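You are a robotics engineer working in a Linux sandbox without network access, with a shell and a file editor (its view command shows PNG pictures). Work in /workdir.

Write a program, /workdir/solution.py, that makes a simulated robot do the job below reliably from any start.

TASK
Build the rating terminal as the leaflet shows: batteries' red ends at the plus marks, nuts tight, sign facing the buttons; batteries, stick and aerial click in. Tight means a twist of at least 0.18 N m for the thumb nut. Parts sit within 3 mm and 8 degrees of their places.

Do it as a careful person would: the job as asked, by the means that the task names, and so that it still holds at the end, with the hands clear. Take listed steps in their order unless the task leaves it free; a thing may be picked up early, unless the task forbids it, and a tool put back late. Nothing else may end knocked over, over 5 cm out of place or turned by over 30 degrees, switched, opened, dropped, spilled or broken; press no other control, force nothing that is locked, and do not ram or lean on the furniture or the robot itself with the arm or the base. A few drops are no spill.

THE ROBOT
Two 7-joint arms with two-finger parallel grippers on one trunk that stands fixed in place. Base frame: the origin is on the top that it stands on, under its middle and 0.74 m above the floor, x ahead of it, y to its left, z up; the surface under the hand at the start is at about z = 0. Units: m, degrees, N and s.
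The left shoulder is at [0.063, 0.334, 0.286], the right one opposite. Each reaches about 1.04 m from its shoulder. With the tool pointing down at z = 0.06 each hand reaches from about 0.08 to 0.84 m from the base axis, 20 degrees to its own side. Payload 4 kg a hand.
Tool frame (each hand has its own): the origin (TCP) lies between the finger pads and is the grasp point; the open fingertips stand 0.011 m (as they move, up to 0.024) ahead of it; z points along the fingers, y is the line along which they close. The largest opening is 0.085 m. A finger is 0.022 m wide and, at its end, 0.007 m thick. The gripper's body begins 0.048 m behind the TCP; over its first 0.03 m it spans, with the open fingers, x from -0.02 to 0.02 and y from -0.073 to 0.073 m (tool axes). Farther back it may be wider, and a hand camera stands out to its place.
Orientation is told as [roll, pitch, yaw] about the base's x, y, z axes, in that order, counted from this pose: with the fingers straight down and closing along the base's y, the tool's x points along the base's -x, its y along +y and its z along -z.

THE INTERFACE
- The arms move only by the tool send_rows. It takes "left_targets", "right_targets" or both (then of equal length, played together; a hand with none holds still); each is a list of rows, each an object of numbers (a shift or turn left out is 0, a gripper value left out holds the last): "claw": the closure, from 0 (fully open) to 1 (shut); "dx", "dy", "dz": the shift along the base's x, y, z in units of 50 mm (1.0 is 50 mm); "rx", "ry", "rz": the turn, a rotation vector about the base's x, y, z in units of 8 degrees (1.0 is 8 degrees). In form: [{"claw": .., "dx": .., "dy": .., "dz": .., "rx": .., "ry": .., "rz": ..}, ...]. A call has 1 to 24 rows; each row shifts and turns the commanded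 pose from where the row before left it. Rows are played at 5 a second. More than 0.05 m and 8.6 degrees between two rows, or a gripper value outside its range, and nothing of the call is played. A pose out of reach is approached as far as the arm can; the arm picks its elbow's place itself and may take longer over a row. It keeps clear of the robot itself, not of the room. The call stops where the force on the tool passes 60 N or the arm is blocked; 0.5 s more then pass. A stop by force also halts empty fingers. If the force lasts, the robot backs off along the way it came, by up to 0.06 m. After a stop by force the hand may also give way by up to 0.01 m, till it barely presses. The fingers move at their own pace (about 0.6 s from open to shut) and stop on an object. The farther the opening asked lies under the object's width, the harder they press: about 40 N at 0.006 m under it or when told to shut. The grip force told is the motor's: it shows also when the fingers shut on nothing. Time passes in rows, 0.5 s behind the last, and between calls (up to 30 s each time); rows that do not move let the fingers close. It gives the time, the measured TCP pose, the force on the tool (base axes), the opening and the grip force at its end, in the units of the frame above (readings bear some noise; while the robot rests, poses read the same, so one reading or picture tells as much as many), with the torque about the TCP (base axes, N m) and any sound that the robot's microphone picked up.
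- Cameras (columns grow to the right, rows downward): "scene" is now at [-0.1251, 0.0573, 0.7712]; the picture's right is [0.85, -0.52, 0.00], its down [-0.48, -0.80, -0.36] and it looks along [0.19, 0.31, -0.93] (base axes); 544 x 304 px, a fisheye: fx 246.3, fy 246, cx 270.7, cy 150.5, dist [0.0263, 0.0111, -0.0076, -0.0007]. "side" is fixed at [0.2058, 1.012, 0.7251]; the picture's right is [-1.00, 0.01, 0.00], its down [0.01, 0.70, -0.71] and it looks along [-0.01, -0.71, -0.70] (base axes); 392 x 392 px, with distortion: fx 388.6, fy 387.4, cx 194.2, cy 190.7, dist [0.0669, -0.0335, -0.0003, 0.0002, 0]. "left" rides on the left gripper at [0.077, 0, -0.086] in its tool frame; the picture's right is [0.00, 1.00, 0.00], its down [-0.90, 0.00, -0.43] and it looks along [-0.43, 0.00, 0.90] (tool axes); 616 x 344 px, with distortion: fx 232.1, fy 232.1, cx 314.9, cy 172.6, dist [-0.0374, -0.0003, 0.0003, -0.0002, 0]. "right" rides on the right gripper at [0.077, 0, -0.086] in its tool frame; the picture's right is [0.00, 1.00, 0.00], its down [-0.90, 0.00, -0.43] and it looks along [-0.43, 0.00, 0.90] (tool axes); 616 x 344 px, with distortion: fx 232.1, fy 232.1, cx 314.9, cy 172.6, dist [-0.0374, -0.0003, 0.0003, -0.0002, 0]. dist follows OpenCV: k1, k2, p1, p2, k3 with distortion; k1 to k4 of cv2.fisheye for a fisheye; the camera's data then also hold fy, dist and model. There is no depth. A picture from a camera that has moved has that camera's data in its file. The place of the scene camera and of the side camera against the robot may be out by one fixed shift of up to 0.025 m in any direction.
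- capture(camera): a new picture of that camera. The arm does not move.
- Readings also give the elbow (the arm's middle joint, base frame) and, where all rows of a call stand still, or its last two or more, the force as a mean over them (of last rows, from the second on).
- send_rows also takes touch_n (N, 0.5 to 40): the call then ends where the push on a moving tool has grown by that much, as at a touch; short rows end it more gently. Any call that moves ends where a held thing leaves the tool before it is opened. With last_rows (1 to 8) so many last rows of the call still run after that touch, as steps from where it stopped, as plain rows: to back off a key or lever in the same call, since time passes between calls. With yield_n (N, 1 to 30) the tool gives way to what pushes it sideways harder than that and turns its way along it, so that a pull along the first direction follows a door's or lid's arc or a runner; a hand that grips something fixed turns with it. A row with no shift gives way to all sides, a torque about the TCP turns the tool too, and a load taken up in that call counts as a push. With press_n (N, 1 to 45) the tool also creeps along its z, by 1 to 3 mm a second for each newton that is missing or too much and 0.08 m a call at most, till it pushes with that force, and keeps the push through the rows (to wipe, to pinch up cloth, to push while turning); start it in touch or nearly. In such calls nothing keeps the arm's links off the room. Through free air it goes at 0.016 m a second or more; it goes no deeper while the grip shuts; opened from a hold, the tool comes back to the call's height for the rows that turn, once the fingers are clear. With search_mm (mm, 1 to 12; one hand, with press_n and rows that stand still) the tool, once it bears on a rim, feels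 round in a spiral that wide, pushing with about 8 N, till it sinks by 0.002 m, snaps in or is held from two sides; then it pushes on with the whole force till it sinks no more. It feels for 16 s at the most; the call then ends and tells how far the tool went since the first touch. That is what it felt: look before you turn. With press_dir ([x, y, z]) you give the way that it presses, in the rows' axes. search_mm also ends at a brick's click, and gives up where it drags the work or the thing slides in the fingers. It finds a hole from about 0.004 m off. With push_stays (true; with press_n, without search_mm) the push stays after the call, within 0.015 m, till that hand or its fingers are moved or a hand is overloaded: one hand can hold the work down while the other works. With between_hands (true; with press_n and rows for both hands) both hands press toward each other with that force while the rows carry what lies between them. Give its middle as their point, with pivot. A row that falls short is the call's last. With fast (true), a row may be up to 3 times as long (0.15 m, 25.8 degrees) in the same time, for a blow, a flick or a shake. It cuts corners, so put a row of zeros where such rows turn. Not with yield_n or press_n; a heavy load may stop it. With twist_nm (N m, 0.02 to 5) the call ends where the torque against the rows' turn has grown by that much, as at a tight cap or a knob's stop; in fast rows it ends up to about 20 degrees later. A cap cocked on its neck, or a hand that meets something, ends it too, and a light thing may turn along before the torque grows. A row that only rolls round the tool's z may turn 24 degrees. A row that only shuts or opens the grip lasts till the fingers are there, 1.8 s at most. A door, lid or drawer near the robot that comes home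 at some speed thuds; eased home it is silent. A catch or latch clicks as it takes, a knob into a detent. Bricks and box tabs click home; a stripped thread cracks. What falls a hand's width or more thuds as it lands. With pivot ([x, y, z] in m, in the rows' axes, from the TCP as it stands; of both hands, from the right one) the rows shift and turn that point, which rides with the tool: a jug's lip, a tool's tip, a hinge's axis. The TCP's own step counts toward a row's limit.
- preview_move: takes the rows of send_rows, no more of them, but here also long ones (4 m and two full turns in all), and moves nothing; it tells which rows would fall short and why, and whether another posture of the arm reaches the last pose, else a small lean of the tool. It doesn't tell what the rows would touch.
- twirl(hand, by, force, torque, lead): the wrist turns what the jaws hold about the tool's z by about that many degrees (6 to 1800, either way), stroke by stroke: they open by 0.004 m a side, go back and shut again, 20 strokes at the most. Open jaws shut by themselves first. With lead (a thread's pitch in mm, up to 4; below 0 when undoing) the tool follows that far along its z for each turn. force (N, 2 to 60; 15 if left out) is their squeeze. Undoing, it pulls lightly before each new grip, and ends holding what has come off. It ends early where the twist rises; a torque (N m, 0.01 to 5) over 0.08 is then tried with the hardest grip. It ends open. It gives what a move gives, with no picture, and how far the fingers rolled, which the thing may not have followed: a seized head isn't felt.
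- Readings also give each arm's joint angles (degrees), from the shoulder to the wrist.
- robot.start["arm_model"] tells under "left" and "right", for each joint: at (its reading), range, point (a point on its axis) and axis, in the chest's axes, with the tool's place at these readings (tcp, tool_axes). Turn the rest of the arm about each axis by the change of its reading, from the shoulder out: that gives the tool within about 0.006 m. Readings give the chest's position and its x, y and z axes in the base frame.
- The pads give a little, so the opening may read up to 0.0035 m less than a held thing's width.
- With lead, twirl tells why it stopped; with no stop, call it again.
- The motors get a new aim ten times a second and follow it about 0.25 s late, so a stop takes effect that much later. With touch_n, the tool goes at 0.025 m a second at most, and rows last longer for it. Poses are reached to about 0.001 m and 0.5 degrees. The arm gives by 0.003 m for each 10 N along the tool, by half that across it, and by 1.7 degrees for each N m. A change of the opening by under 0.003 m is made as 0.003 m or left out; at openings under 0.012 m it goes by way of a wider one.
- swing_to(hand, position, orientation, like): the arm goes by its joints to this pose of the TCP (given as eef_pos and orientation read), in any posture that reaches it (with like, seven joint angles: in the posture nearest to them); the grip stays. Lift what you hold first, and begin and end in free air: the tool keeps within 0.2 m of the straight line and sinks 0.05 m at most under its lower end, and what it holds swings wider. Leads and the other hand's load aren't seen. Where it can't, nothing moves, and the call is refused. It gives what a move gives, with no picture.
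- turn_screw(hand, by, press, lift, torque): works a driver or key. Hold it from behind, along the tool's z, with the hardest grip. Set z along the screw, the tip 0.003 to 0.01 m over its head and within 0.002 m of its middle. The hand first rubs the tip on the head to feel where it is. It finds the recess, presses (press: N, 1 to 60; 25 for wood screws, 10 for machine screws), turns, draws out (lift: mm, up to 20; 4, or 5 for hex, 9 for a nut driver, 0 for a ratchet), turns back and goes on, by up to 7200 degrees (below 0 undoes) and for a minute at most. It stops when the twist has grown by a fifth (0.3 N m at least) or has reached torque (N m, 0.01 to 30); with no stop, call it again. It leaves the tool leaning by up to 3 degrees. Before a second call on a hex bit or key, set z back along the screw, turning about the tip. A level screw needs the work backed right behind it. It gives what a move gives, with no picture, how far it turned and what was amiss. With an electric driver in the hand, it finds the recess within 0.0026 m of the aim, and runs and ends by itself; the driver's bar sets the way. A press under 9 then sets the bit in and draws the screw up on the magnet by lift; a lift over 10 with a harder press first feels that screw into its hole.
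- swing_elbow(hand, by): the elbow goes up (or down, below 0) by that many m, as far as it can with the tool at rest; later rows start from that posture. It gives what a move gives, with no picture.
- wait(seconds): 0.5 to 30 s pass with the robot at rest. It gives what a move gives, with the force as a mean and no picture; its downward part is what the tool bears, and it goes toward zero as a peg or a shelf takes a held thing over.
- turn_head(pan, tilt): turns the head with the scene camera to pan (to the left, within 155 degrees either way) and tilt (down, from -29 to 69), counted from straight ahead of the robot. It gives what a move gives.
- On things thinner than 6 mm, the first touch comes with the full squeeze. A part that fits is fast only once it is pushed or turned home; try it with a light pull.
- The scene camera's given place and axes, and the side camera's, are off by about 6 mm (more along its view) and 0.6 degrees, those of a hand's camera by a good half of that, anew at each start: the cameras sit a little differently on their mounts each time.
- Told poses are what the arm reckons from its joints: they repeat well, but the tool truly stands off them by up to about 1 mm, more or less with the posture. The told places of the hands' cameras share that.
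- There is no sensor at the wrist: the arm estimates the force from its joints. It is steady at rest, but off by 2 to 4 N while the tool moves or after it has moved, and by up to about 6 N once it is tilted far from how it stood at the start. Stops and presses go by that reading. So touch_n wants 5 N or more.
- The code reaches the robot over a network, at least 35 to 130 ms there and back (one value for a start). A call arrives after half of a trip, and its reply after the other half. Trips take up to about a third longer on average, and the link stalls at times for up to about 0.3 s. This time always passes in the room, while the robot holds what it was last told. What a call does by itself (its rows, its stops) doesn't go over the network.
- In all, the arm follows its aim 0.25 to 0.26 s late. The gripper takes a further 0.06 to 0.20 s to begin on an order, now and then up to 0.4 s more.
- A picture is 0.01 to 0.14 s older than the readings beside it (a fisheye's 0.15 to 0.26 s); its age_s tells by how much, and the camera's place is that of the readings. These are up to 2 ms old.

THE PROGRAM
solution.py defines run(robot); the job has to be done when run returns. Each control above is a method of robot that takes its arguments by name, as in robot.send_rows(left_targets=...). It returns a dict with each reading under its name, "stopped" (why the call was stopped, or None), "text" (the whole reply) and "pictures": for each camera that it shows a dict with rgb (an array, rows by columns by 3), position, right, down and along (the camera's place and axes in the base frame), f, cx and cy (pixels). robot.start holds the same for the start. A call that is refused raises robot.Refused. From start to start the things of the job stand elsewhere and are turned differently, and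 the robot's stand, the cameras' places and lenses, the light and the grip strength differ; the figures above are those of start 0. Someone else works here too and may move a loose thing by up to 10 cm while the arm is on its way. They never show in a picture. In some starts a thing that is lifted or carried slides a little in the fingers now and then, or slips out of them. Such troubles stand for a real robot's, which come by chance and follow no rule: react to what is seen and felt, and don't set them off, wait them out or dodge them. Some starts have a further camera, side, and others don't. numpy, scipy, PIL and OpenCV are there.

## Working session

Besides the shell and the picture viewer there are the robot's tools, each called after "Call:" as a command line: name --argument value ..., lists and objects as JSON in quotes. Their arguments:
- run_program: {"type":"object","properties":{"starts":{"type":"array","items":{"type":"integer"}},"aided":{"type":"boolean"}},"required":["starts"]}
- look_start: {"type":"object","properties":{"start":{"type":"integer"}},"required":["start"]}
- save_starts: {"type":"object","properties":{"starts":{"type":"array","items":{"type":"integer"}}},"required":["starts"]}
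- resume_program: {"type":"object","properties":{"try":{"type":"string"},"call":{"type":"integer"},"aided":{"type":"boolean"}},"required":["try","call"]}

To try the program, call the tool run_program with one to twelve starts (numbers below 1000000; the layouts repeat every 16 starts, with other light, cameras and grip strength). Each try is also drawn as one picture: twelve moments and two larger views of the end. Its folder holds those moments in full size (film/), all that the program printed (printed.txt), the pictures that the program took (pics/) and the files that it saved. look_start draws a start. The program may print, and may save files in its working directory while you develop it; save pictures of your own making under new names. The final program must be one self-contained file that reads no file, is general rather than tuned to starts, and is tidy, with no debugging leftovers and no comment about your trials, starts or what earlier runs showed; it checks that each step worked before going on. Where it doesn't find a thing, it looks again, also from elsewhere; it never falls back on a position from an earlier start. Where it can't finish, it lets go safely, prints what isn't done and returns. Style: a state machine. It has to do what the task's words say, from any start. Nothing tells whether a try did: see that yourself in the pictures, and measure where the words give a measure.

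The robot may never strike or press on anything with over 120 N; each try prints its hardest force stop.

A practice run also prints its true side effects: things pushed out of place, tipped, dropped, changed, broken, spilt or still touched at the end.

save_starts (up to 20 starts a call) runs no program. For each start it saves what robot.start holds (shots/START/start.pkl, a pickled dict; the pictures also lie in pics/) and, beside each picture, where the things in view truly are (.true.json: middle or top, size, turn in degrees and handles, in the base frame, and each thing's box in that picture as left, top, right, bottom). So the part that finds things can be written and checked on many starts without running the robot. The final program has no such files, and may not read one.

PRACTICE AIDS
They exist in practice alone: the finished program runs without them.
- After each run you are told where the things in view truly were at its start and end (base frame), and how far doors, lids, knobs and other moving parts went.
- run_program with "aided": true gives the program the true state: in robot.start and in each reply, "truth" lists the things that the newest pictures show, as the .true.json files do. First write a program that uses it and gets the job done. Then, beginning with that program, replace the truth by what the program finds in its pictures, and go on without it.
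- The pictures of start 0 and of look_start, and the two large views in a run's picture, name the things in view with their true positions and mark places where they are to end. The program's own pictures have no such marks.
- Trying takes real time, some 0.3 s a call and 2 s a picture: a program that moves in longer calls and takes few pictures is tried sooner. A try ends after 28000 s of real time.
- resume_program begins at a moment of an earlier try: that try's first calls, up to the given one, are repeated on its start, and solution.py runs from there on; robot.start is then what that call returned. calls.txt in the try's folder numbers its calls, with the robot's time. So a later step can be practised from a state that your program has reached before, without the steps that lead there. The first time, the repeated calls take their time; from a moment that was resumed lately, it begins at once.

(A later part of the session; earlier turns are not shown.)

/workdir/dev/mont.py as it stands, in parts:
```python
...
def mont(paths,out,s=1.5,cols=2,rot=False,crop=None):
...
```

```bash
cd /workdir && ls -la && ls -la src dev runs && cat src/00_head.py src/10_geometry.py
```

```text
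total 48
drwxr-xr-x  9 agent agent 4096 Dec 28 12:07 .
drwxr-xr-x 22 root  root  4096 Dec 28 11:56 ..
drwxr-xr-x  2 agent agent 4096 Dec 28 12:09 dev
drwxr-xr-x  2 agent agent 4096 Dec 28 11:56 pics
drwxr-xr-x  6 agent agent 4096 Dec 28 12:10 runs
drwxr-xr-x 18 agent agent 4096 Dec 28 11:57 shots
-rw-r--r--  1 agent agent 3999 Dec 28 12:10 solution.py
drwxr-xr-x  2 agent agent 4096 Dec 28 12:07 src
drwxr-xr-x  3 agent agent 4096 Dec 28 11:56 start0
-rw-r--r--  1 agent agent  253 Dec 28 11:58 truthlib.py
drwxr-xr-x  2 agent agent 4096 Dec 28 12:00 v
dev:
total 20628
drwxr-xr-x 2 agent agent     4096 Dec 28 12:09 .
drwxr-xr-x 9 agent agent     4096 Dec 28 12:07 ..
-rw-r--r-- 1 agent agent 21077694 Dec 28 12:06 L004.pkl
-rw-r--r-- 1 agent agent     3171 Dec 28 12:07 ba.py
-rw-r--r-- 1 agent agent     2367 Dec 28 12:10 base.py
-rw-r--r-- 1 agent agent     4044 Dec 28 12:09 case0.pkl
-rw-r--r-- 1 agent agent      805 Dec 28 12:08 g1.py
-rw-r--r-- 1 agent agent     2252 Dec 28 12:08 g2.py
-rw-r--r-- 1 agent agent     2662 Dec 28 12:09 g3.py
-rw-r--r-- 1 agent agent     1484 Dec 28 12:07 lib0.py
-rw-r--r-- 1 agent agent      850 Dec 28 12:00 mont.py
-rw-r--r-- 1 agent agent     2990 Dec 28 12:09 plate0.pkl

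runs:
total 24
drwxr-xr-x 6 agent agent 4096 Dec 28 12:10 .
drwxr-xr-x 9 agent agent 4096 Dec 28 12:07 ..
drwxr-xr-x 3 agent agent 4096 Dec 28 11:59 002_start13
drwxr-xr-x 4 agent agent 4096 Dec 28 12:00 003_start0
drwxr-xr-x 4 agent agent 4096 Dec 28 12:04 004_start0
drwxr-xr-x 4 agent agent 4096 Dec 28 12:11 005_start0

src:
total 32
drwxr-xr-x 2 agent agent 4096 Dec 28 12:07 .
drwxr-xr-x 9 agent agent 4096 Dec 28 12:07 ..
-rw-r--r-- 1 agent agent  211 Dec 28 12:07 00_head.py
-rw-r--r-- 1 agent agent 9160 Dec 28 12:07 10_geometry.py
-rw-r--r-- 1 agent agent 6119 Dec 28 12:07 20_vision.py
"""Builds the rating terminal with two arms and their hand cameras."""

import itertools

import cv2
import numpy as np
from scipy.ndimage import gaussian_filter1d
from scipy.spatial.transform import Rotation


# --------------------------------------------------------------------------- geometry

MM = 0.001
EX, EY, EZ = np.eye(3)
TOOL_DOWN = np.diag([-1.0, 1.0, -1.0])


def unit(v):
    return np.asarray(v, float) / (np.linalg.norm(v, axis=-1, keepdims=True) + 1e-12)


def length(v):
    return float(np.linalg.norm(v))


def wrap(degrees):
    return (degrees + 180.0) % 360.0 - 180.0


def frame(rotation=None, origin=(0, 0, 0)):
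    T = np.eye(4)
    if rotation is not None:
        T[:3, :3] = rotation
    T[:3, 3] = origin
    return T


def shift(x, y, z):
    return frame(None, (x, y, z))


def turn(axis, degrees):
    return frame(cv2.Rodrigues(unit(axis) * np.radians(degrees))[0])


def level(x, y, z, yaw):
    return shift(x, y, z) @ turn(EZ, yaw)


def axes(x, z, origin=(0, 0, 0)):
    """The frame with this z axis whose x axis is nearest to x."""
    z = unit(z)
    y = unit(np.cross(z, x))
    return frame(np.column_stack([np.cross(y, z), y, z]), origin)


def moved(T, step):
    """T shifted by step along the base's axes."""
    return frame(T[:3, :3], T[:3, 3] + step)


def inverse(T):
    return frame(T[:3, :3].T, -T[:3, :3].T @ T[:3, 3])


def carry(T, points):
    return np.asarray(points, float) @ T[:3, :3].T + T[:3, 3]


def from_twist(v):
    return frame(cv2.Rodrigues(np.array(v[3:6], float))[0], v[:3])


def to_twist(T):
    return np.r_[T[:3, 3], Rotation.from_matrix(T[:3, :3]).as_rotvec()]


def yaw_of(T):
    return float(np.degrees(np.arctan2(T[1, 0], T[0, 0])))


def angle(a, b):
    return float(np.degrees(np.arccos(np.clip(np.dot(unit(a), unit(b)), -1, 1))))


def apart(A, B):
    """Distance (m) and angle (degrees) between two frames."""
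    v = to_twist(inverse(A) @ B)
    return length(v[:3]), float(np.degrees(length(v[3:])))


# --------------------------------------------------------------------------- shapes

class Solid:
    """A box, or a cylinder along z, given in mm; bores (x, y, radius) run through it along z.

    edges says which of its edges pictures are matched with: "all", "upper" (not the lower
    face's), "top" (the upper face's only) or None.
    """

    def __init__(self, lo, hi, colour, is_round, edges, bores):
        self.lo, self.hi = np.array(lo, float) * MM, np.array(hi, float) * MM
        self.colour, self.is_round, self.edges = colour, is_round, edges
        self.bores = np.array(bores, float).reshape(-1, 3) * MM
        self.middle, self.half = (self.lo + self.hi) / 2, (self.hi - self.lo) / 2

    def outline(self, spacing):
        """Points on its edges, and the edges' directions there."""
        parts = []
        heights = [self.hi[2]] + ([self.lo[2]] if self.edges == "all" else [])
        rings = [(x, y, r - 3e-5, z) for x, y, r in self.bores for z in (self.lo[2], self.hi[2])]
        if self.is_round:
            rings += [(*self.middle[:2], self.half[0] + 3e-5, z) for z in heights]
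        else:
            for along, across in ((0, 1), (1, 0)):
                for side in (self.lo, self.hi):
                    for z in heights:
                        a = np.array([0, 0, z], float)
                        a[across] = side[across]
                        b = a.copy()
                        a[along], b[along] = self.lo[along], self.hi[along]
                        parts.append(segment(a, b, spacing))
            if self.edges != "top":
                parts += [segment((x, y, self.lo[2]), (x, y, self.hi[2]), spacing)
                          for x in (self.lo[0], self.hi[0]) for y in (self.lo[1], self.hi[1])]
        for x, y, r, z in rings:
            a = np.linspace(0, 2 * np.pi, max(8, int(2 * np.pi * r / spacing + 0.37)), endpoint=False)
            c, s, o = np.cos(a), np.sin(a), np.zeros(len(a))
            parts.append((np.c_[x + r * c, y + r * s, z + o], np.c_[-s, c, o]))
        return parts

    def flanks(self, eye, spacing):
        """A cylinder's two silhouette lines as seen from eye."""
        r, to_eye = self.half[0] + 3e-5, eye[:2] - self.middle[:2]
        if length(to_eye) < 1.5 * r:
            return []
        bearing, spread = np.arctan2(to_eye[1], to_eye[0]), np.arccos(r / length(to_eye))
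        feet = [self.middle[:2] + r * np.array([np.cos(a), np.sin(a)]) for a in (bearing - spread, bearing + spread)]
        return [segment((*f, self.lo[2]), (*f, self.hi[2]), spacing) for f in feet]

    def trace(self, eye, rays):
        """Distance along each ray to the surface (inf for a miss), and the normal there."""
        near, far = (self.lo - eye) / rays, (self.hi - eye) / rays
        near, far = np.minimum(near, far), np.maximum(near, far)
        if self.is_round:
            enter, leave = pierce(eye, rays, self.middle, self.half[0])
            near[:, :2], far[:, :2] = enter[:, None], leave[:, None]
        face, t, end = near.argmax(1), near.max(1), far.min(1)
        t = np.where((t <= end) & (t > 0), t, np.inf)
        normal = -np.eye(3)[face] * np.sign(rays)
        spot = eye + rays * np.where(np.isfinite(t), t, 0)[:, None]
        if self.is_round:
            normal = np.where((face < 2)[:, None], unit((spot - self.middle) * (1, 1, 0)), normal)
        for bore in self.bores:
            inside = np.flatnonzero(np.isfinite(t) & (np.hypot(*(spot[:, :2] - bore[:2]).T) < bore[2]))
            leave = pierce(eye, rays[inside], bore, bore[2])[1]
            t[inside] = np.where(leave < end[inside], leave, np.inf)
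            normal[inside] = unit((bore - eye - rays[inside] * leave[:, None]) * (1, 1, 0))
        return t, normal

    def gap(self, points):
        """Signed distance of points from the solid."""
        q = np.abs(points - self.middle) - self.half
        if self.is_round:
            q = np.stack([np.hypot(*(points[:, :2] - self.middle[:2]).T) - self.half[0], q[:, 2]], 1)


def segment(a, b, spacing):
    a, b = np.array(a, float), np.array(b, float)
    n = int(length(b - a) / spacing + 0.37)
    return a + np.outer((np.arange(n) + 0.5) / max(n, 1), b - a), np.tile(unit(b - a), (n, 1))


def pierce(eye, rays, centre, radius):
    """Where rays enter and leave an endless upright cylinder."""
    o = eye[:2] - centre[:2]
    a, b = (rays[:, :2] ** 2).sum(1) + 1e-18, rays[:, :2] @ o
    disc = b * b - a * (o @ o - radius * radius)
    root = np.sqrt(np.maximum(disc, 0))
    return np.where(disc > 0, (-b - root) / a, np.inf), np.where(disc > 0, (-b + root) / a, -np.inf)


def box(x, y, size_x, size_y, z0, z1, colour, edges="upper", bores=()):
    return Solid((x - size_x / 2, y - size_y / 2, z0), (x + size_x / 2, y + size_y / 2, z1), colour, False, edges, bores)


def rod(x, y, radius, z0, z1, colour, edges="upper", bore=0):
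    return Solid((x - radius, y - radius, z0), (x + radius, y + radius, z1), colour, True, edges,
                 [(x, y, bore)] if bore else ())


def patch(x, y, size_x, size_y, z, colour):
    return box(x, y, size_x, size_y, z, z + 0.05, colour, "top")


class Shape:
    def __init__(self, solids):
        self.solids = solids
        self.lo, self.hi = np.min([s.lo for s in solids], 0), np.max([s.hi for s in solids], 0)
        self.middle, self.reach = (self.lo + self.hi) / 2, length(self.hi - self.lo) / 2
        self.outlines = {}

    def outline(self, eye, spacing):
        if spacing not in self.outlines:
            self.outlines[spacing] = [p for s in self.solids if s.edges for p in s.outline(spacing)]
        parts = self.outlines[spacing] + [p for s in self.solids if s.is_round and s.edges in ("all", "upper")
                                          for p in s.flanks(eye, spacing)]
        return np.concatenate([p[0] for p in parts]), np.concatenate([p[1] for p in parts])

    def gap(self, points):
        return np.min([s.gap(points) for s in self.solids], 0)


def aimed_at(eye, rays, centre, radius):
    """Indices of the unit rays that pass through a ball."""
    to_centre = centre - eye
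    far = to_centre @ to_centre - radius * radius
    return np.arange(len(rays)) if far <= 0 else np.flatnonzero(rays @ to_centre > np.sqrt(far))


def cast(bodies, eye, rays):
    """Distance, shaded colour and body index (-1: the table) that unit rays from eye meet."""
    depth = np.where(rays[:, 2] < -1e-6, eye[2] / np.maximum(-rays[:, 2], 1e-6), 9.0)
    colour, owner = np.tile(np.array(WOOD, float), (len(rays), 1)), np.full(len(rays), -1)
    for index, (shape, T) in enumerate(bodies):
        near = aimed_at(eye, rays, carry(T, shape.middle), shape.reach)
        if not len(near):
            continue
        local_eye, local = (eye - T[:3, 3]) @ T[:3, :3], rays[near] @ T[:3, :3] + 1e-12
        for solid in shape.solids:
            some = aimed_at(local_eye, local, solid.middle, length(solid.half))
            if not len(some):
                continue
            t, normal = solid.trace(local_eye, local[some])
            first = t < depth[near[some]]
            hit = near[some[first]]
            depth[hit], owner[hit] = t[first], index
            colour[hit] = np.outer(0.62 + 0.38 * (normal[first] @ T[2, :3]), solid.colour)
    return depth, colour, owner
```

```bash
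cd /workdir && cat src/20_vision.py dev/lib0.py dev/base.py dev/mont.py dev/ba.py
```

```text
# --------------------------------------------------------------------------- pictures

class View:
    """A hand camera's picture, with the tool's pose and the grip's opening at that moment."""

    def __init__(self, picture, mount, width):
        self.rgb = picture["rgb"].astype(np.float32)
        self.f = np.array([picture["f"], picture.get("fy", picture["f"])])
        self.centre = np.array([picture["cx"], picture["cy"]])
        self.dist = np.r_[picture.get("dist", []), np.zeros(5)][:5]
        told = np.column_stack([picture["right"], picture["down"], picture["along"]])
        self.tool = frame(Rotation.from_matrix(told).as_matrix(), picture["position"]) @ inverse(NOMINAL_MOUNT)
        self.mount, self.width = mount, width

    @property
    def camera(self):
        return self.tool @ self.mount

    @property
    def eye(self):
        return self.camera[:3, 3]

    def warp(self, xy):
        k1, k2, p1, p2, k3 = self.dist
        x, y = xy[..., 0], xy[..., 1]
        rr = np.minimum(x * x + y * y, 4.0)
        gain = 1 + rr * (k1 + rr * (k2 + rr * k3))
        return np.stack([x * gain + 2 * p1 * x * y + p2 * (rr + 2 * x * x),
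                         y * gain + p1 * (rr + 2 * y * y) + 2 * p2 * x * y], -1)

    def project(self, points):
        q = carry(inverse(self.camera), points)
        pixels = self.warp(q[..., :2] / np.maximum(q[..., 2:], 1e-4)) * self.f + self.centre
        return np.where(q[..., 2:] > 0.01, pixels, -1e3)

    def rays(self, pixels):
        target = (np.asarray(pixels, float) - self.centre) / self.f
        xy = target.copy()
        for _ in range(7):
            xy += target - self.warp(xy)
        return unit(np.concatenate([xy, np.ones_like(xy[..., :1])], -1)) @ self.camera[:3, :3].T

    def on_plane(self, pixels, z):
        rays = self.rays(pixels)
        return self.eye + rays * ((z - self.eye[2]) / np.minimum(rays[..., 2:], -1e-3))

    def inside(self, pixels, margin):
        return np.all((pixels > margin) & (pixels < np.array(self.rgb.shape[1::-1]) - 1 - margin), -1)

    def sample(self, pixels):
        pixels = np.asarray(pixels, np.float32)
        return cv2.remap(self.rgb, pixels[..., 0], pixels[..., 1], cv2.INTER_CUBIC, borderMode=cv2.BORDER_REPLICATE)


class Edges:
    """The edges of a body that a view should show, and where the picture has them."""

    SIDES = np.array([-2.2, -0.6, 0.6, 2.2])

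    def __init__(self, view, shape, T, others):
        self.view = view
        eye = carry(inverse(T), view.eye)
        spacing = 2.0 ** np.round(np.log2(length(eye - shape.middle) * shape.reach ** 0.33 * 0.032))
        points, tangents = shape.outline(eye, spacing)
        world = carry(T, points)
        pixels = view.project(world)
        along = view.project(world + 1e-4 * tangents @ T[:3, :3].T) - pixels
        sight = length_rows(world - view.eye)
        keep = np.flatnonzero(view.inside(pixels, 4) & (length_rows(along) * sight > 0.25e-4 * view.f[0]))
        bodies = [(shape, T)] + others
        keep = keep[cast(bodies, view.eye, unit(world[keep] - view.eye))[0] > sight[keep] - 0.4 * MM]
        normals = unit(along[keep]) @ np.array([[0, 1.0], [-1, 0]])
        beside = pixels[keep, None] + self.SIDES[:, None] * normals[:, None]
        _, colours, owners = cast(bodies, view.eye, view.rays(beside.reshape(-1, 2)))
        colours, owners = colours.reshape(-1, 4, 3), owners.reshape(-1, 4)
        step = colours[:, 2] - colours[:, 1]
        clutter = length_rows(colours[:, 0] - colours[:, 1]) + length_rows(colours[:, 3] - colours[:, 2])
        by_hand = np.isin(owners, [i for i, body in enumerate(bodies) if body[0].solids[0].colour is UNSEEN]).any(1)
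        good = (length_rows(step) > 22) & (clutter < 0.4 * length_rows(step)) & ~by_hand
        self.index = keep[good]
        self.points, self.normals, self.step = points[self.index], normals[good], step[good]
        self.found, self.strength = np.zeros((len(self.points), 2)), np.zeros(len(self.points))

    def seek(self, T, span):
        """Looks up to span pixels to either side of each edge for the matching step in colour."""
        if not len(self.points):
            return
        offsets = np.arange(-span - 2.5, span + 2.6, 0.5)
        pixels = self.view.project(carry(T, self.points))
        line = pixels[:, None] + offsets[:, None] * self.normals[:, None]
        along = 0.8 * self.normals[:, None, ::-1] * (1, -1)
        profile = (self.view.sample(line - along) + self.view.sample(line + along)) / 2
        slope = gaussian_filter1d(profile, 1.3, axis=1, order=1)[:, 3:-3] * 2
        offsets, size = offsets[3:-3], np.linalg.norm(slope, axis=2)
        agree = np.clip(0.35 + np.einsum("nkc,nc->nk", slope, unit(self.step)) / (size + 1e-6), 0, 1)
        peak = np.zeros(size.shape, bool)
        peak[:, 1:-1] = (size[:, 1:-1] >= size[:, :-2]) & (size[:, 1:-1] > size[:, 2:])
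        score = np.sqrt(size) * agree * peak * np.exp(-0.5 * (offsets / (0.9 * span)) ** 2)
        rows, best = np.arange(len(size)), np.clip(score.argmax(1), 1, size.shape[1] - 2)
        a, b, c = (size[rows, best + k] for k in (-1, 0, 1))
        offset = offsets[best] + 0.25 * np.clip((a - c) / np.minimum(a - 2 * b + c, -1e-6), -1, 1)
        self.found = pixels + offset[:, None] * self.normals
        self.strength = np.clip((b - 3.0) / 12.0, 0, 1) * agree[rows, best] * (score[rows, best] > 0)

    def misses(self, T):
        return ((self.view.project(carry(T, self.points)) - self.found) * self.normals).sum(1)

    def weights(self, misses, span):
        return self.strength * np.maximum(1 - (misses / (0.6 * span + 0.3)) ** 2, 0) ** 2

    def slopes(self, T):
        """How the misses change with a twist of the body about its own axes."""
        world = carry(T, self.points)
        base = self.view.project(world)
        pull = np.stack([((self.view.project(world + 1e-6 * axis) - base) * self.normals).sum(1) / 1e-6
                         for axis in T[:3, :3].T], 1)
        return np.hstack([pull, np.cross(self.points, pull)])


def length_rows(v):
    return np.linalg.norm(v, axis=-1)
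import glob,pickle,sys
for f in ('00_head','10_geometry','20_vision'): exec(compile(open(f'/workdir/src/{f}.py').read(),f,'exec'))
np.set_printoptions(precision=3,suppress=True,linewidth=160)
WOOD=(200,170,120); UNSEEN=(20,20,20)
NOMINAL_MOUNT=frame(Rotation.from_euler('ZXZ',[-90,25.5,180],degrees=True).as_matrix(),(0.077,0,-0.0857))
def draw(view,items,s=3,crop=None):
    im=cv2.resize(np.clip(view.rgb,0,255).astype(np.uint8)[:,:,::-1],None,fx=s,fy=s,interpolation=cv2.INTER_CUBIC).copy()
    for px,col in items:
        for p in px:
            if view.inside(p,0): cv2.circle(im,tuple(np.round((p*s+(s-1)/2)*8).astype(int)),6,col,-1,cv2.LINE_AA,3)
    if crop: im=im[crop[1]*s:crop[3]*s,crop[0]*s:crop[2]*s]
    return im
def ortho(view,T,z,xr,yr,res=0.25):
    xs=np.arange(xr[0],xr[1],res);ys=np.arange(yr[1],yr[0],-res)
    X,Y=np.meshgrid(xs,ys)
    im=view.sample(view.project(carry(T,np.stack([X,Y,X*0+z],-1)*MM)))
    im=np.clip(im,0,255).astype(np.uint8)[:,:,::-1].copy()
    for x in range(int(np.ceil(xr[0]/10))*10,int(xr[1]),10):
        i=int(round((x-xr[0])/res)); cv2.line(im,(i,0),(i,8),(255,0,255)); 
        if x%20==0: cv2.putText(im,str(x),(i-10,22),0,0.4,(255,0,255))
        for y in range(int(np.ceil(yr[0]/10))*10,int(yr[1]),10): cv2.circle(im,(i,int(round((yr[1]-y)/res))),1,(255,0,255),-1)
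    for y in range(int(np.ceil(yr[0]/10))*10,int(yr[1]),10):
        j=int(round((yr[1]-y)/res)); cv2.putText(im,str(y),(2,j+4),0,0.4,(255,0,255))
    return im
import numpy as np, cv2, pickle, time
from scipy.spatial.transform import Rotation as Rot
R0=np.diag([-1.,1.,-1.])
def Rof(o): return Rot.from_euler('xyz',o,degrees=True).as_matrix()@R0
def oof(R): return Rot.from_matrix(R@R0.T).as_euler('xyz',degrees=True)
class Bot:
    def __init__(s,robot):
        s.r=robot; s.last=robot.start; s.n=0; s.log=[]
        s.cmd={h:(np.array(s.last[h+'_eef_pos']),Rof(s.last[h+'_orientation'])) for h in('left','right')}
    def pose(s,h): return np.array(s.last[h+'_eef_pos']),Rof(s.last[h+'_orientation'])
    def rows(s,h,p,R,step=0.045,ang=8.0,claw=None):
        p0,Ra=s.pose(h)
        d=np.array(p)-p0; rv=Rot.from_matrix(R@Ra.T).as_rotvec(degrees=True)
        n=max(1,int(np.ceil(max(np.linalg.norm(d)/step,np.linalg.norm(rv)/ang))))
        r=dict(dx=d[0]/n/.05,dy=d[1]/n/.05,dz=d[2]/n/.05,rx=rv[0]/n/8,ry=rv[1]/n/8,rz=rv[2]/n/8)
        r={k:float(v) for k,v in r.items()}
        if claw is not None: r['claw']=claw
        return [dict(r) for _ in range(n)]
    def send(s,h,rows,**k):
        for i in range(0,len(rows),24):
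            s.last=s.r.send_rows(**{h+'_targets':rows[i:i+24]},**k)
            if s.last['stopped']: print('STOPPED',s.last['stopped']); break
        return s.last
    def move(s,h,p,o,step=0.045,claw=None,**k):
        R=Rof(o) if np.ndim(o)==1 else o
        t=time.time()
        s.send(h,s.rows(h,p,R,step,claw=claw),**k)
        print('move',h,np.round(p,4),np.round(oof(R),1),'->',s.last[h+'_eef_pos'],s.last[h+'_orientation'],s.last[h+'_joint angles'],'F',s.last[h+'_wrist_force'],'w',s.last[h+'_grip_width'],'t',s.last['time'],'pics',list(s.last.get('pictures',{})),round(time.time()-t,2))
        return s.last
    def cap(s,c,tag=''):
        r=s.r.capture(camera=c)
        s.log.append(dict(tag=tag,cam=c,pic=r['pictures'][c],read={k:v for k,v in r.items() if k not in('pictures',)}))
        return r
    def save(s):
        pickle.dump(s.log,open('log.pkl','wb'))
def claw(w): return float(np.clip(1-w/0.085,0,1))
def _cap(s,c,tag=''):
    r=s.r.capture(camera=c)
    s.log.append(dict(tag=tag,cam=c,pic=r['pictures'][c],read={k:v for k,v in s.last.items() if k not in('pictures',)},truth=r.get('truth')))
    return r
Bot.cap=_cap
def _grip(s,h,c):
    s.send(h,[{'claw':c}]); print('grip',h,c,s.last[h+'_grip_width'],s.last[h+'_grasp_force'],s.last['time'])
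Bot.grip=_grip
import sys,cv2,numpy as np
def mont(paths,out,s=1.5,cols=2,rot=False,crop=None):
    ims=[]
    for p in paths:
        im=cv2.imread(p) if isinstance(p,str) else p
        if crop: im=im[crop[1]:crop[3],crop[0]:crop[2]]
        if rot: im=im[::-1,::-1]
        im=cv2.resize(np.ascontiguousarray(im),None,fx=s,fy=s,interpolation=cv2.INTER_CUBIC)
        if isinstance(p,str): cv2.putText(im,p.split('/')[-1],(4,14),0,0.5,(255,0,255),1)
        ims.append(im)
    H=max(i.shape[0] for i in ims); W=max(i.shape[1] for i in ims)
    ims=[cv2.copyMakeBorder(i,0,H-i.shape[0],0,W-i.shape[1],0) for i in ims]
    while len(ims)%cols: ims.append(np.zeros_like(ims[0]))
    cv2.imwrite(out,np.vstack([np.hstack(ims[i:i+cols]) for i in range(0,len(ims),cols)]))
if __name__=='__main__':
    mont(sys.argv[4:],sys.argv[1],float(sys.argv[2]),int(sys.argv[3]))
# dev: joint fit of mount, body poses, per-view offsets and shape parameters
from lib0 import *
def bundle(views,build,par,free,T,mount,others=lambda v:[],spans=(8,6,4,3,2,2,1.5,1.5),view_sig=(0.25e-3,0.0006),pose_sig=(1,1,1e-3,2e-3,2e-3,1),fit_mount=True,verbose=True,pstep=1e-3,fit_intr=False,in_hand=False):
    par=dict(par); dv=[np.zeros(6) for v in views]; T0=T.copy(); M0=mount.copy()
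    for v in views:
        if not hasattr(v,'tool0'): v.tool0=v.tool.copy()
    nf=len(free); n=12+nf+6*len(views)+1; bias=0.0
    for span in spans:
        shape=build(par); shapes=[build({**par,k:par[k]+pstep}) for k in free]
        H=np.zeros((n,n)); g=np.zeros(n); stats=[]; E=[]
        for i,v in enumerate(views):
            v.mount=mount; v.tool=v.tool0@from_twist(dv[i])
            e=Edges(v,shape,T,others(v)); e.seek(T,span); E.append(e)
            if len(e.points)<5: stats.append((0,0)); continue
            sg=np.sign(e.step.sum(1))*np.minimum(1,np.abs(e.step.sum(1))/200)
            r=e.misses(T)+bias*sg; w=e.weights(r,span)/0.3**2*0.3
            J=np.zeros((len(r),n)); S=e.slopes(T); J[:,:6]=S; J[:,-1]=sg
            def adj(A):
                R,p=A[:3,:3],A[:3,3]; px=np.array([[0,-p[2],p[1]],[p[2],0,-p[0]],[-p[1],p[0],0]])
                return np.block([[R,px@R],[np.zeros((3,3)),R]])
            J[:,6:12]=-S@adj(inverse(T)@v.camera); J[:,12+nf+6*i:18+nf+6*i]=-S@adj(inverse(T)@v.tool)
            eye=carry(inverse(T),v.eye); sp=list(shape.outlines)[-1] if len(shape.outlines)==1 else 2.0 ** np.round(np.log2(length(eye - shape.middle) * shape.reach ** 0.33 * 0.032))
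            P0=shape.outline(eye,sp)[0]
            for k,s2 in enumerate(shapes):
                P=s2.outline(eye,sp)[0]
                if len(P)==len(P0): J[:,12+k]=((P[e.index]-e.points)*S[:,:3]).sum(1)/pstep
            H+=J.T@(J*w[:,None]); g+=J.T@(w*r); stats.append((np.sqrt((w*r*r).sum()/(w.sum()+1e-9)),(np.abs(r)<0.7).mean()))
        sig=np.r_[pose_sig,[5e-3]*3 if fit_mount else [1e-7]*3,[0.01]*3 if fit_mount else [1e-7]*3,[1.0]*nf,np.tile(np.repeat(view_sig,3),len(views)),0.3]
        cur=np.r_[to_twist(inverse(T0)@T),to_twist(inverse(M0)@mount),np.zeros(nf),np.concatenate(dv),bias]
        H+=np.diag(1/sig**2); g+=cur/sig**2
        d=-np.linalg.solve(H,g); C=np.sqrt(np.diag(np.linalg.inv(H)))
        T=T@from_twist(d[:6]); mount=mount@from_twist(d[6:12]); bias+=d[-1]
        for k,name in enumerate(free): par[name]+=d[12+k]
        dv=[a+d[12+nf+6*i:18+nf+6*i] for i,a in enumerate(dv)]
    for i,v in enumerate(views): v.mount=mount; v.tool=v.tool0@from_twist(dv[i])
    if verbose:
        print('rms/inl',' '.join(f'{a:.2f}/{b:.2f}' for a,b in stats),'bias',round(bias,3))
        print('pose',T[:3,3]*1e3,'rpy',Rotation.from_matrix(T[:3,:3]).as_euler('xyz',degrees=True))
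        print('mount',mount[:3,3]*1e3,np.degrees(to_twist(inverse(NOMINAL_MOUNT)@mount)[3:]),'+-',C[6:9]*1e3,np.degrees(C[9:12]))
        print('view dev rms mm',np.sqrt((np.array(dv)[:,:3]**2).mean(0))*1e3,np.degrees(np.sqrt((np.array(dv)[:,3:]**2).mean(0))))
        print(' '.join(f'{k}={par[k]:.2f}({C[12+i]:.2f})' for i,k in enumerate(free)))
    return par,T,mount,E
```

```bash
cd /workdir/dev && python -c "
import pickle,numpy as np,cv2
from mont import mont
L=pickle.load(open('../runs/005_start0/log.pkl','rb'))
for i,e in enumerate(L): print(i,e['tag'],e['cam'],e['read']['right_eef_pos'],e['read']['right_orientation'],e['read']['right_grip_width'],e['read']['left_eef_pos'],e['read']['left_orientation'])
mont([e['pic']['rgb'][:,:,::-1] for e in L if e['tag']=='fingers'][::2],'../v/a.png',1.4,2)
mont([e['pic']['rgb'][:,:,::-1] for e in L if e['tag'].startswith('grip')][::2],'../v/b.png',1.4,2)
"; cat ../solution.py | tail -40
```

```text
0 fingers right [0.4196, -0.3006, 0.1] [0.1, 0.1, 0.0] 0.0852 [0.3605, 0.5495, 0.2996] [0.0, -0.2, 0.0]
1 fingers right [0.4197, -0.3006, 0.1001] [0.1, 0.1, 0.0] 0.0679 [0.3604, 0.5497, 0.2995] [0.0, -0.2, 0.0]
2 fingers right [0.4196, -0.3006, 0.1001] [0.1, 0.1, 0.0] 0.0511 [0.3604, 0.5496, 0.2995] [0.0, -0.2, 0.0]
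3 fingers right [0.4197, -0.3006, 0.1001] [0.1, 0.1, 0.0] 0.0379 [0.3604, 0.5496, 0.2995] [0.0, -0.2, 0.0]
4 fingers right [0.4197, -0.3006, 0.1001] [0.1, 0.1, 0.0] 0.0252 [0.3604, 0.5497, 0.2995] [0.0, -0.2, 0.0]
5 fingers right [0.4197, -0.3006, 0.1001] [0.1, 0.1, 0.0] 0.0132 [0.3604, 0.5496, 0.2995] [0.0, -0.2, 0.0]
6 fingers right [0.4197, -0.3006, 0.1001] [0.1, 0.1, 0.0] 0.0 [0.3604, 0.5497, 0.2995] [0.0, -0.2, 0.0]
7 grip_x left [0.2997, 0.0001, 0.1999] [0.0, 0.1, 0.0] 0.0852 [0.3205, 0.2395, 0.3] [-0.2, -49.9, -90.1]
8 grip_y left [0.2998, 0.0002, 0.1997] [-0.1, -0.1, -89.9] 0.0852 [0.3201, 0.2396, 0.2997] [-0.5, -49.9, -90.0]
9 grip_y left [0.2998, 0.0002, 0.1996] [-0.1, -0.1, -89.9] 0.0473 [0.3201, 0.2396, 0.2997] [-0.5, -49.9, -90.0]
10 grip_y left [0.2998, 0.0002, 0.1997] [-0.1, -0.1, -89.9] 0.0305 [0.3201, 0.2396, 0.2997] [-0.5, -49.9, -90.0]
11 grip_y left [0.2998, 0.0002, 0.1997] [-0.1, -0.1, -89.9] 0.0151 [0.3201, 0.2396, 0.2997] [-0.5, -49.9, -90.0]
12 mast right [0.2493, 0.0005, 0.1606] [0.0, -29.9, -179.0] 0.0852 [0.3597, 0.5504, 0.2995] [-0.3, 0.0, -0.1]
13 mast right [0.2503, 0.1197, 0.119] [0.3, -30.1, -149.8] 0.0852 [0.3598, 0.5502, 0.2996] [-0.2, 0.0, -0.1]
14 held right [0.3669, 0.2935, 0.0396] [-0.3, 0.2, -71.0] 0.0041 [0.3598, 0.5501, 0.2997] [-0.3, 0.0, -0.1]
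15 held right [0.4203, 0.273, 0.0363] [0.5, 0.0, -104.8] 0.0065 [0.3599, 0.5501, 0.2996] [-0.3, 0.0, -0.1]
    return r
Bot.cap=_cap
def _grip(s,h,c):
    s.send(h,[{'claw':c}]); print('grip',h,c,s.last[h+'_grip_width'],s.last[h+'_grasp_force'],s.last['time'])
Bot.grip=_grip
def run(robot):
    b=Bot(robot)
    b.move('left',[0.36,0.55,0.30],[0,0,0])
    b.move('right',[0.42,-0.30,0.10],[0,0,0])
    for c in (0,0.2,0.4,0.55,0.7,0.85,1.0):
        b.grip('right',c); b.cap('right','fingers')
    b.grip('right',0)
    b.move('right',[0.30,0.0,0.20],[0,0,0])
    # left camera looks sideways at the right gripper
    b.move('left',[0.32,0.36,0.32],[0,0,-90])
    b.move('left',[0.32,0.24,0.30],[0,-50,-90])
    b.cap('left','grip_x')
    b.move('right',[0.30,0.0,0.20],[0,0,-90])
    for c in (0,0.45,0.65,0.82):
        b.grip('right',c); b.cap('left','grip_y')
    b.grip('right',0)
    b.move('right',[0.30,0.0,0.20],[0,0,0])
    b.move('left',[0.32,0.40,0.32],[0,0,-90])
    b.move('left',[0.36,0.55,0.30],[0,0,0])
    # mast and bases
    b.move('right',[0.25,0.0,0.16],[0,0,-90]);b.move('right',[0.25,0.0,0.16],[0,-30,-179]); b.cap('right','mast')
    b.move('right',[0.25,0.12,0.12],[0,-30,-150]); b.cap('right','mast')
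    b.move('right',[0.30,0.12,0.16],[0,0,-71])
    # slide the case by its back wall
    c,s=np.cos(np.radians(-71)),np.sin(np.radians(-71))
    P=lambda x,y:[0.302+(c*x-s*y)/1e3,0.271+(s*x+c*y)/1e3]
    b.move('right',P(0,68)+[0.10],[0,0,-71],claw=claw(0.025))
    b.move('right',P(0,68)+[0.038],[0,0,-71],step=0.02)
    b.grip('right',1); b.cap('right','held')
    b.move('right',[0.405,0.30,0.038],[0,0,-85],step=0.01)
    b.move('right',[0.415,0.275,0.038],[0,0,-105],step=0.01)
    b.cap('right','held')
    b.grip('right',claw(0.025))
    b.move('right',[0.40,0.275,0.15],[0,0,-105],step=0.03) if 0 else b.move('right',[0.415,0.275,0.15],[0,0,-105],step=0.03)
    b.save()
```

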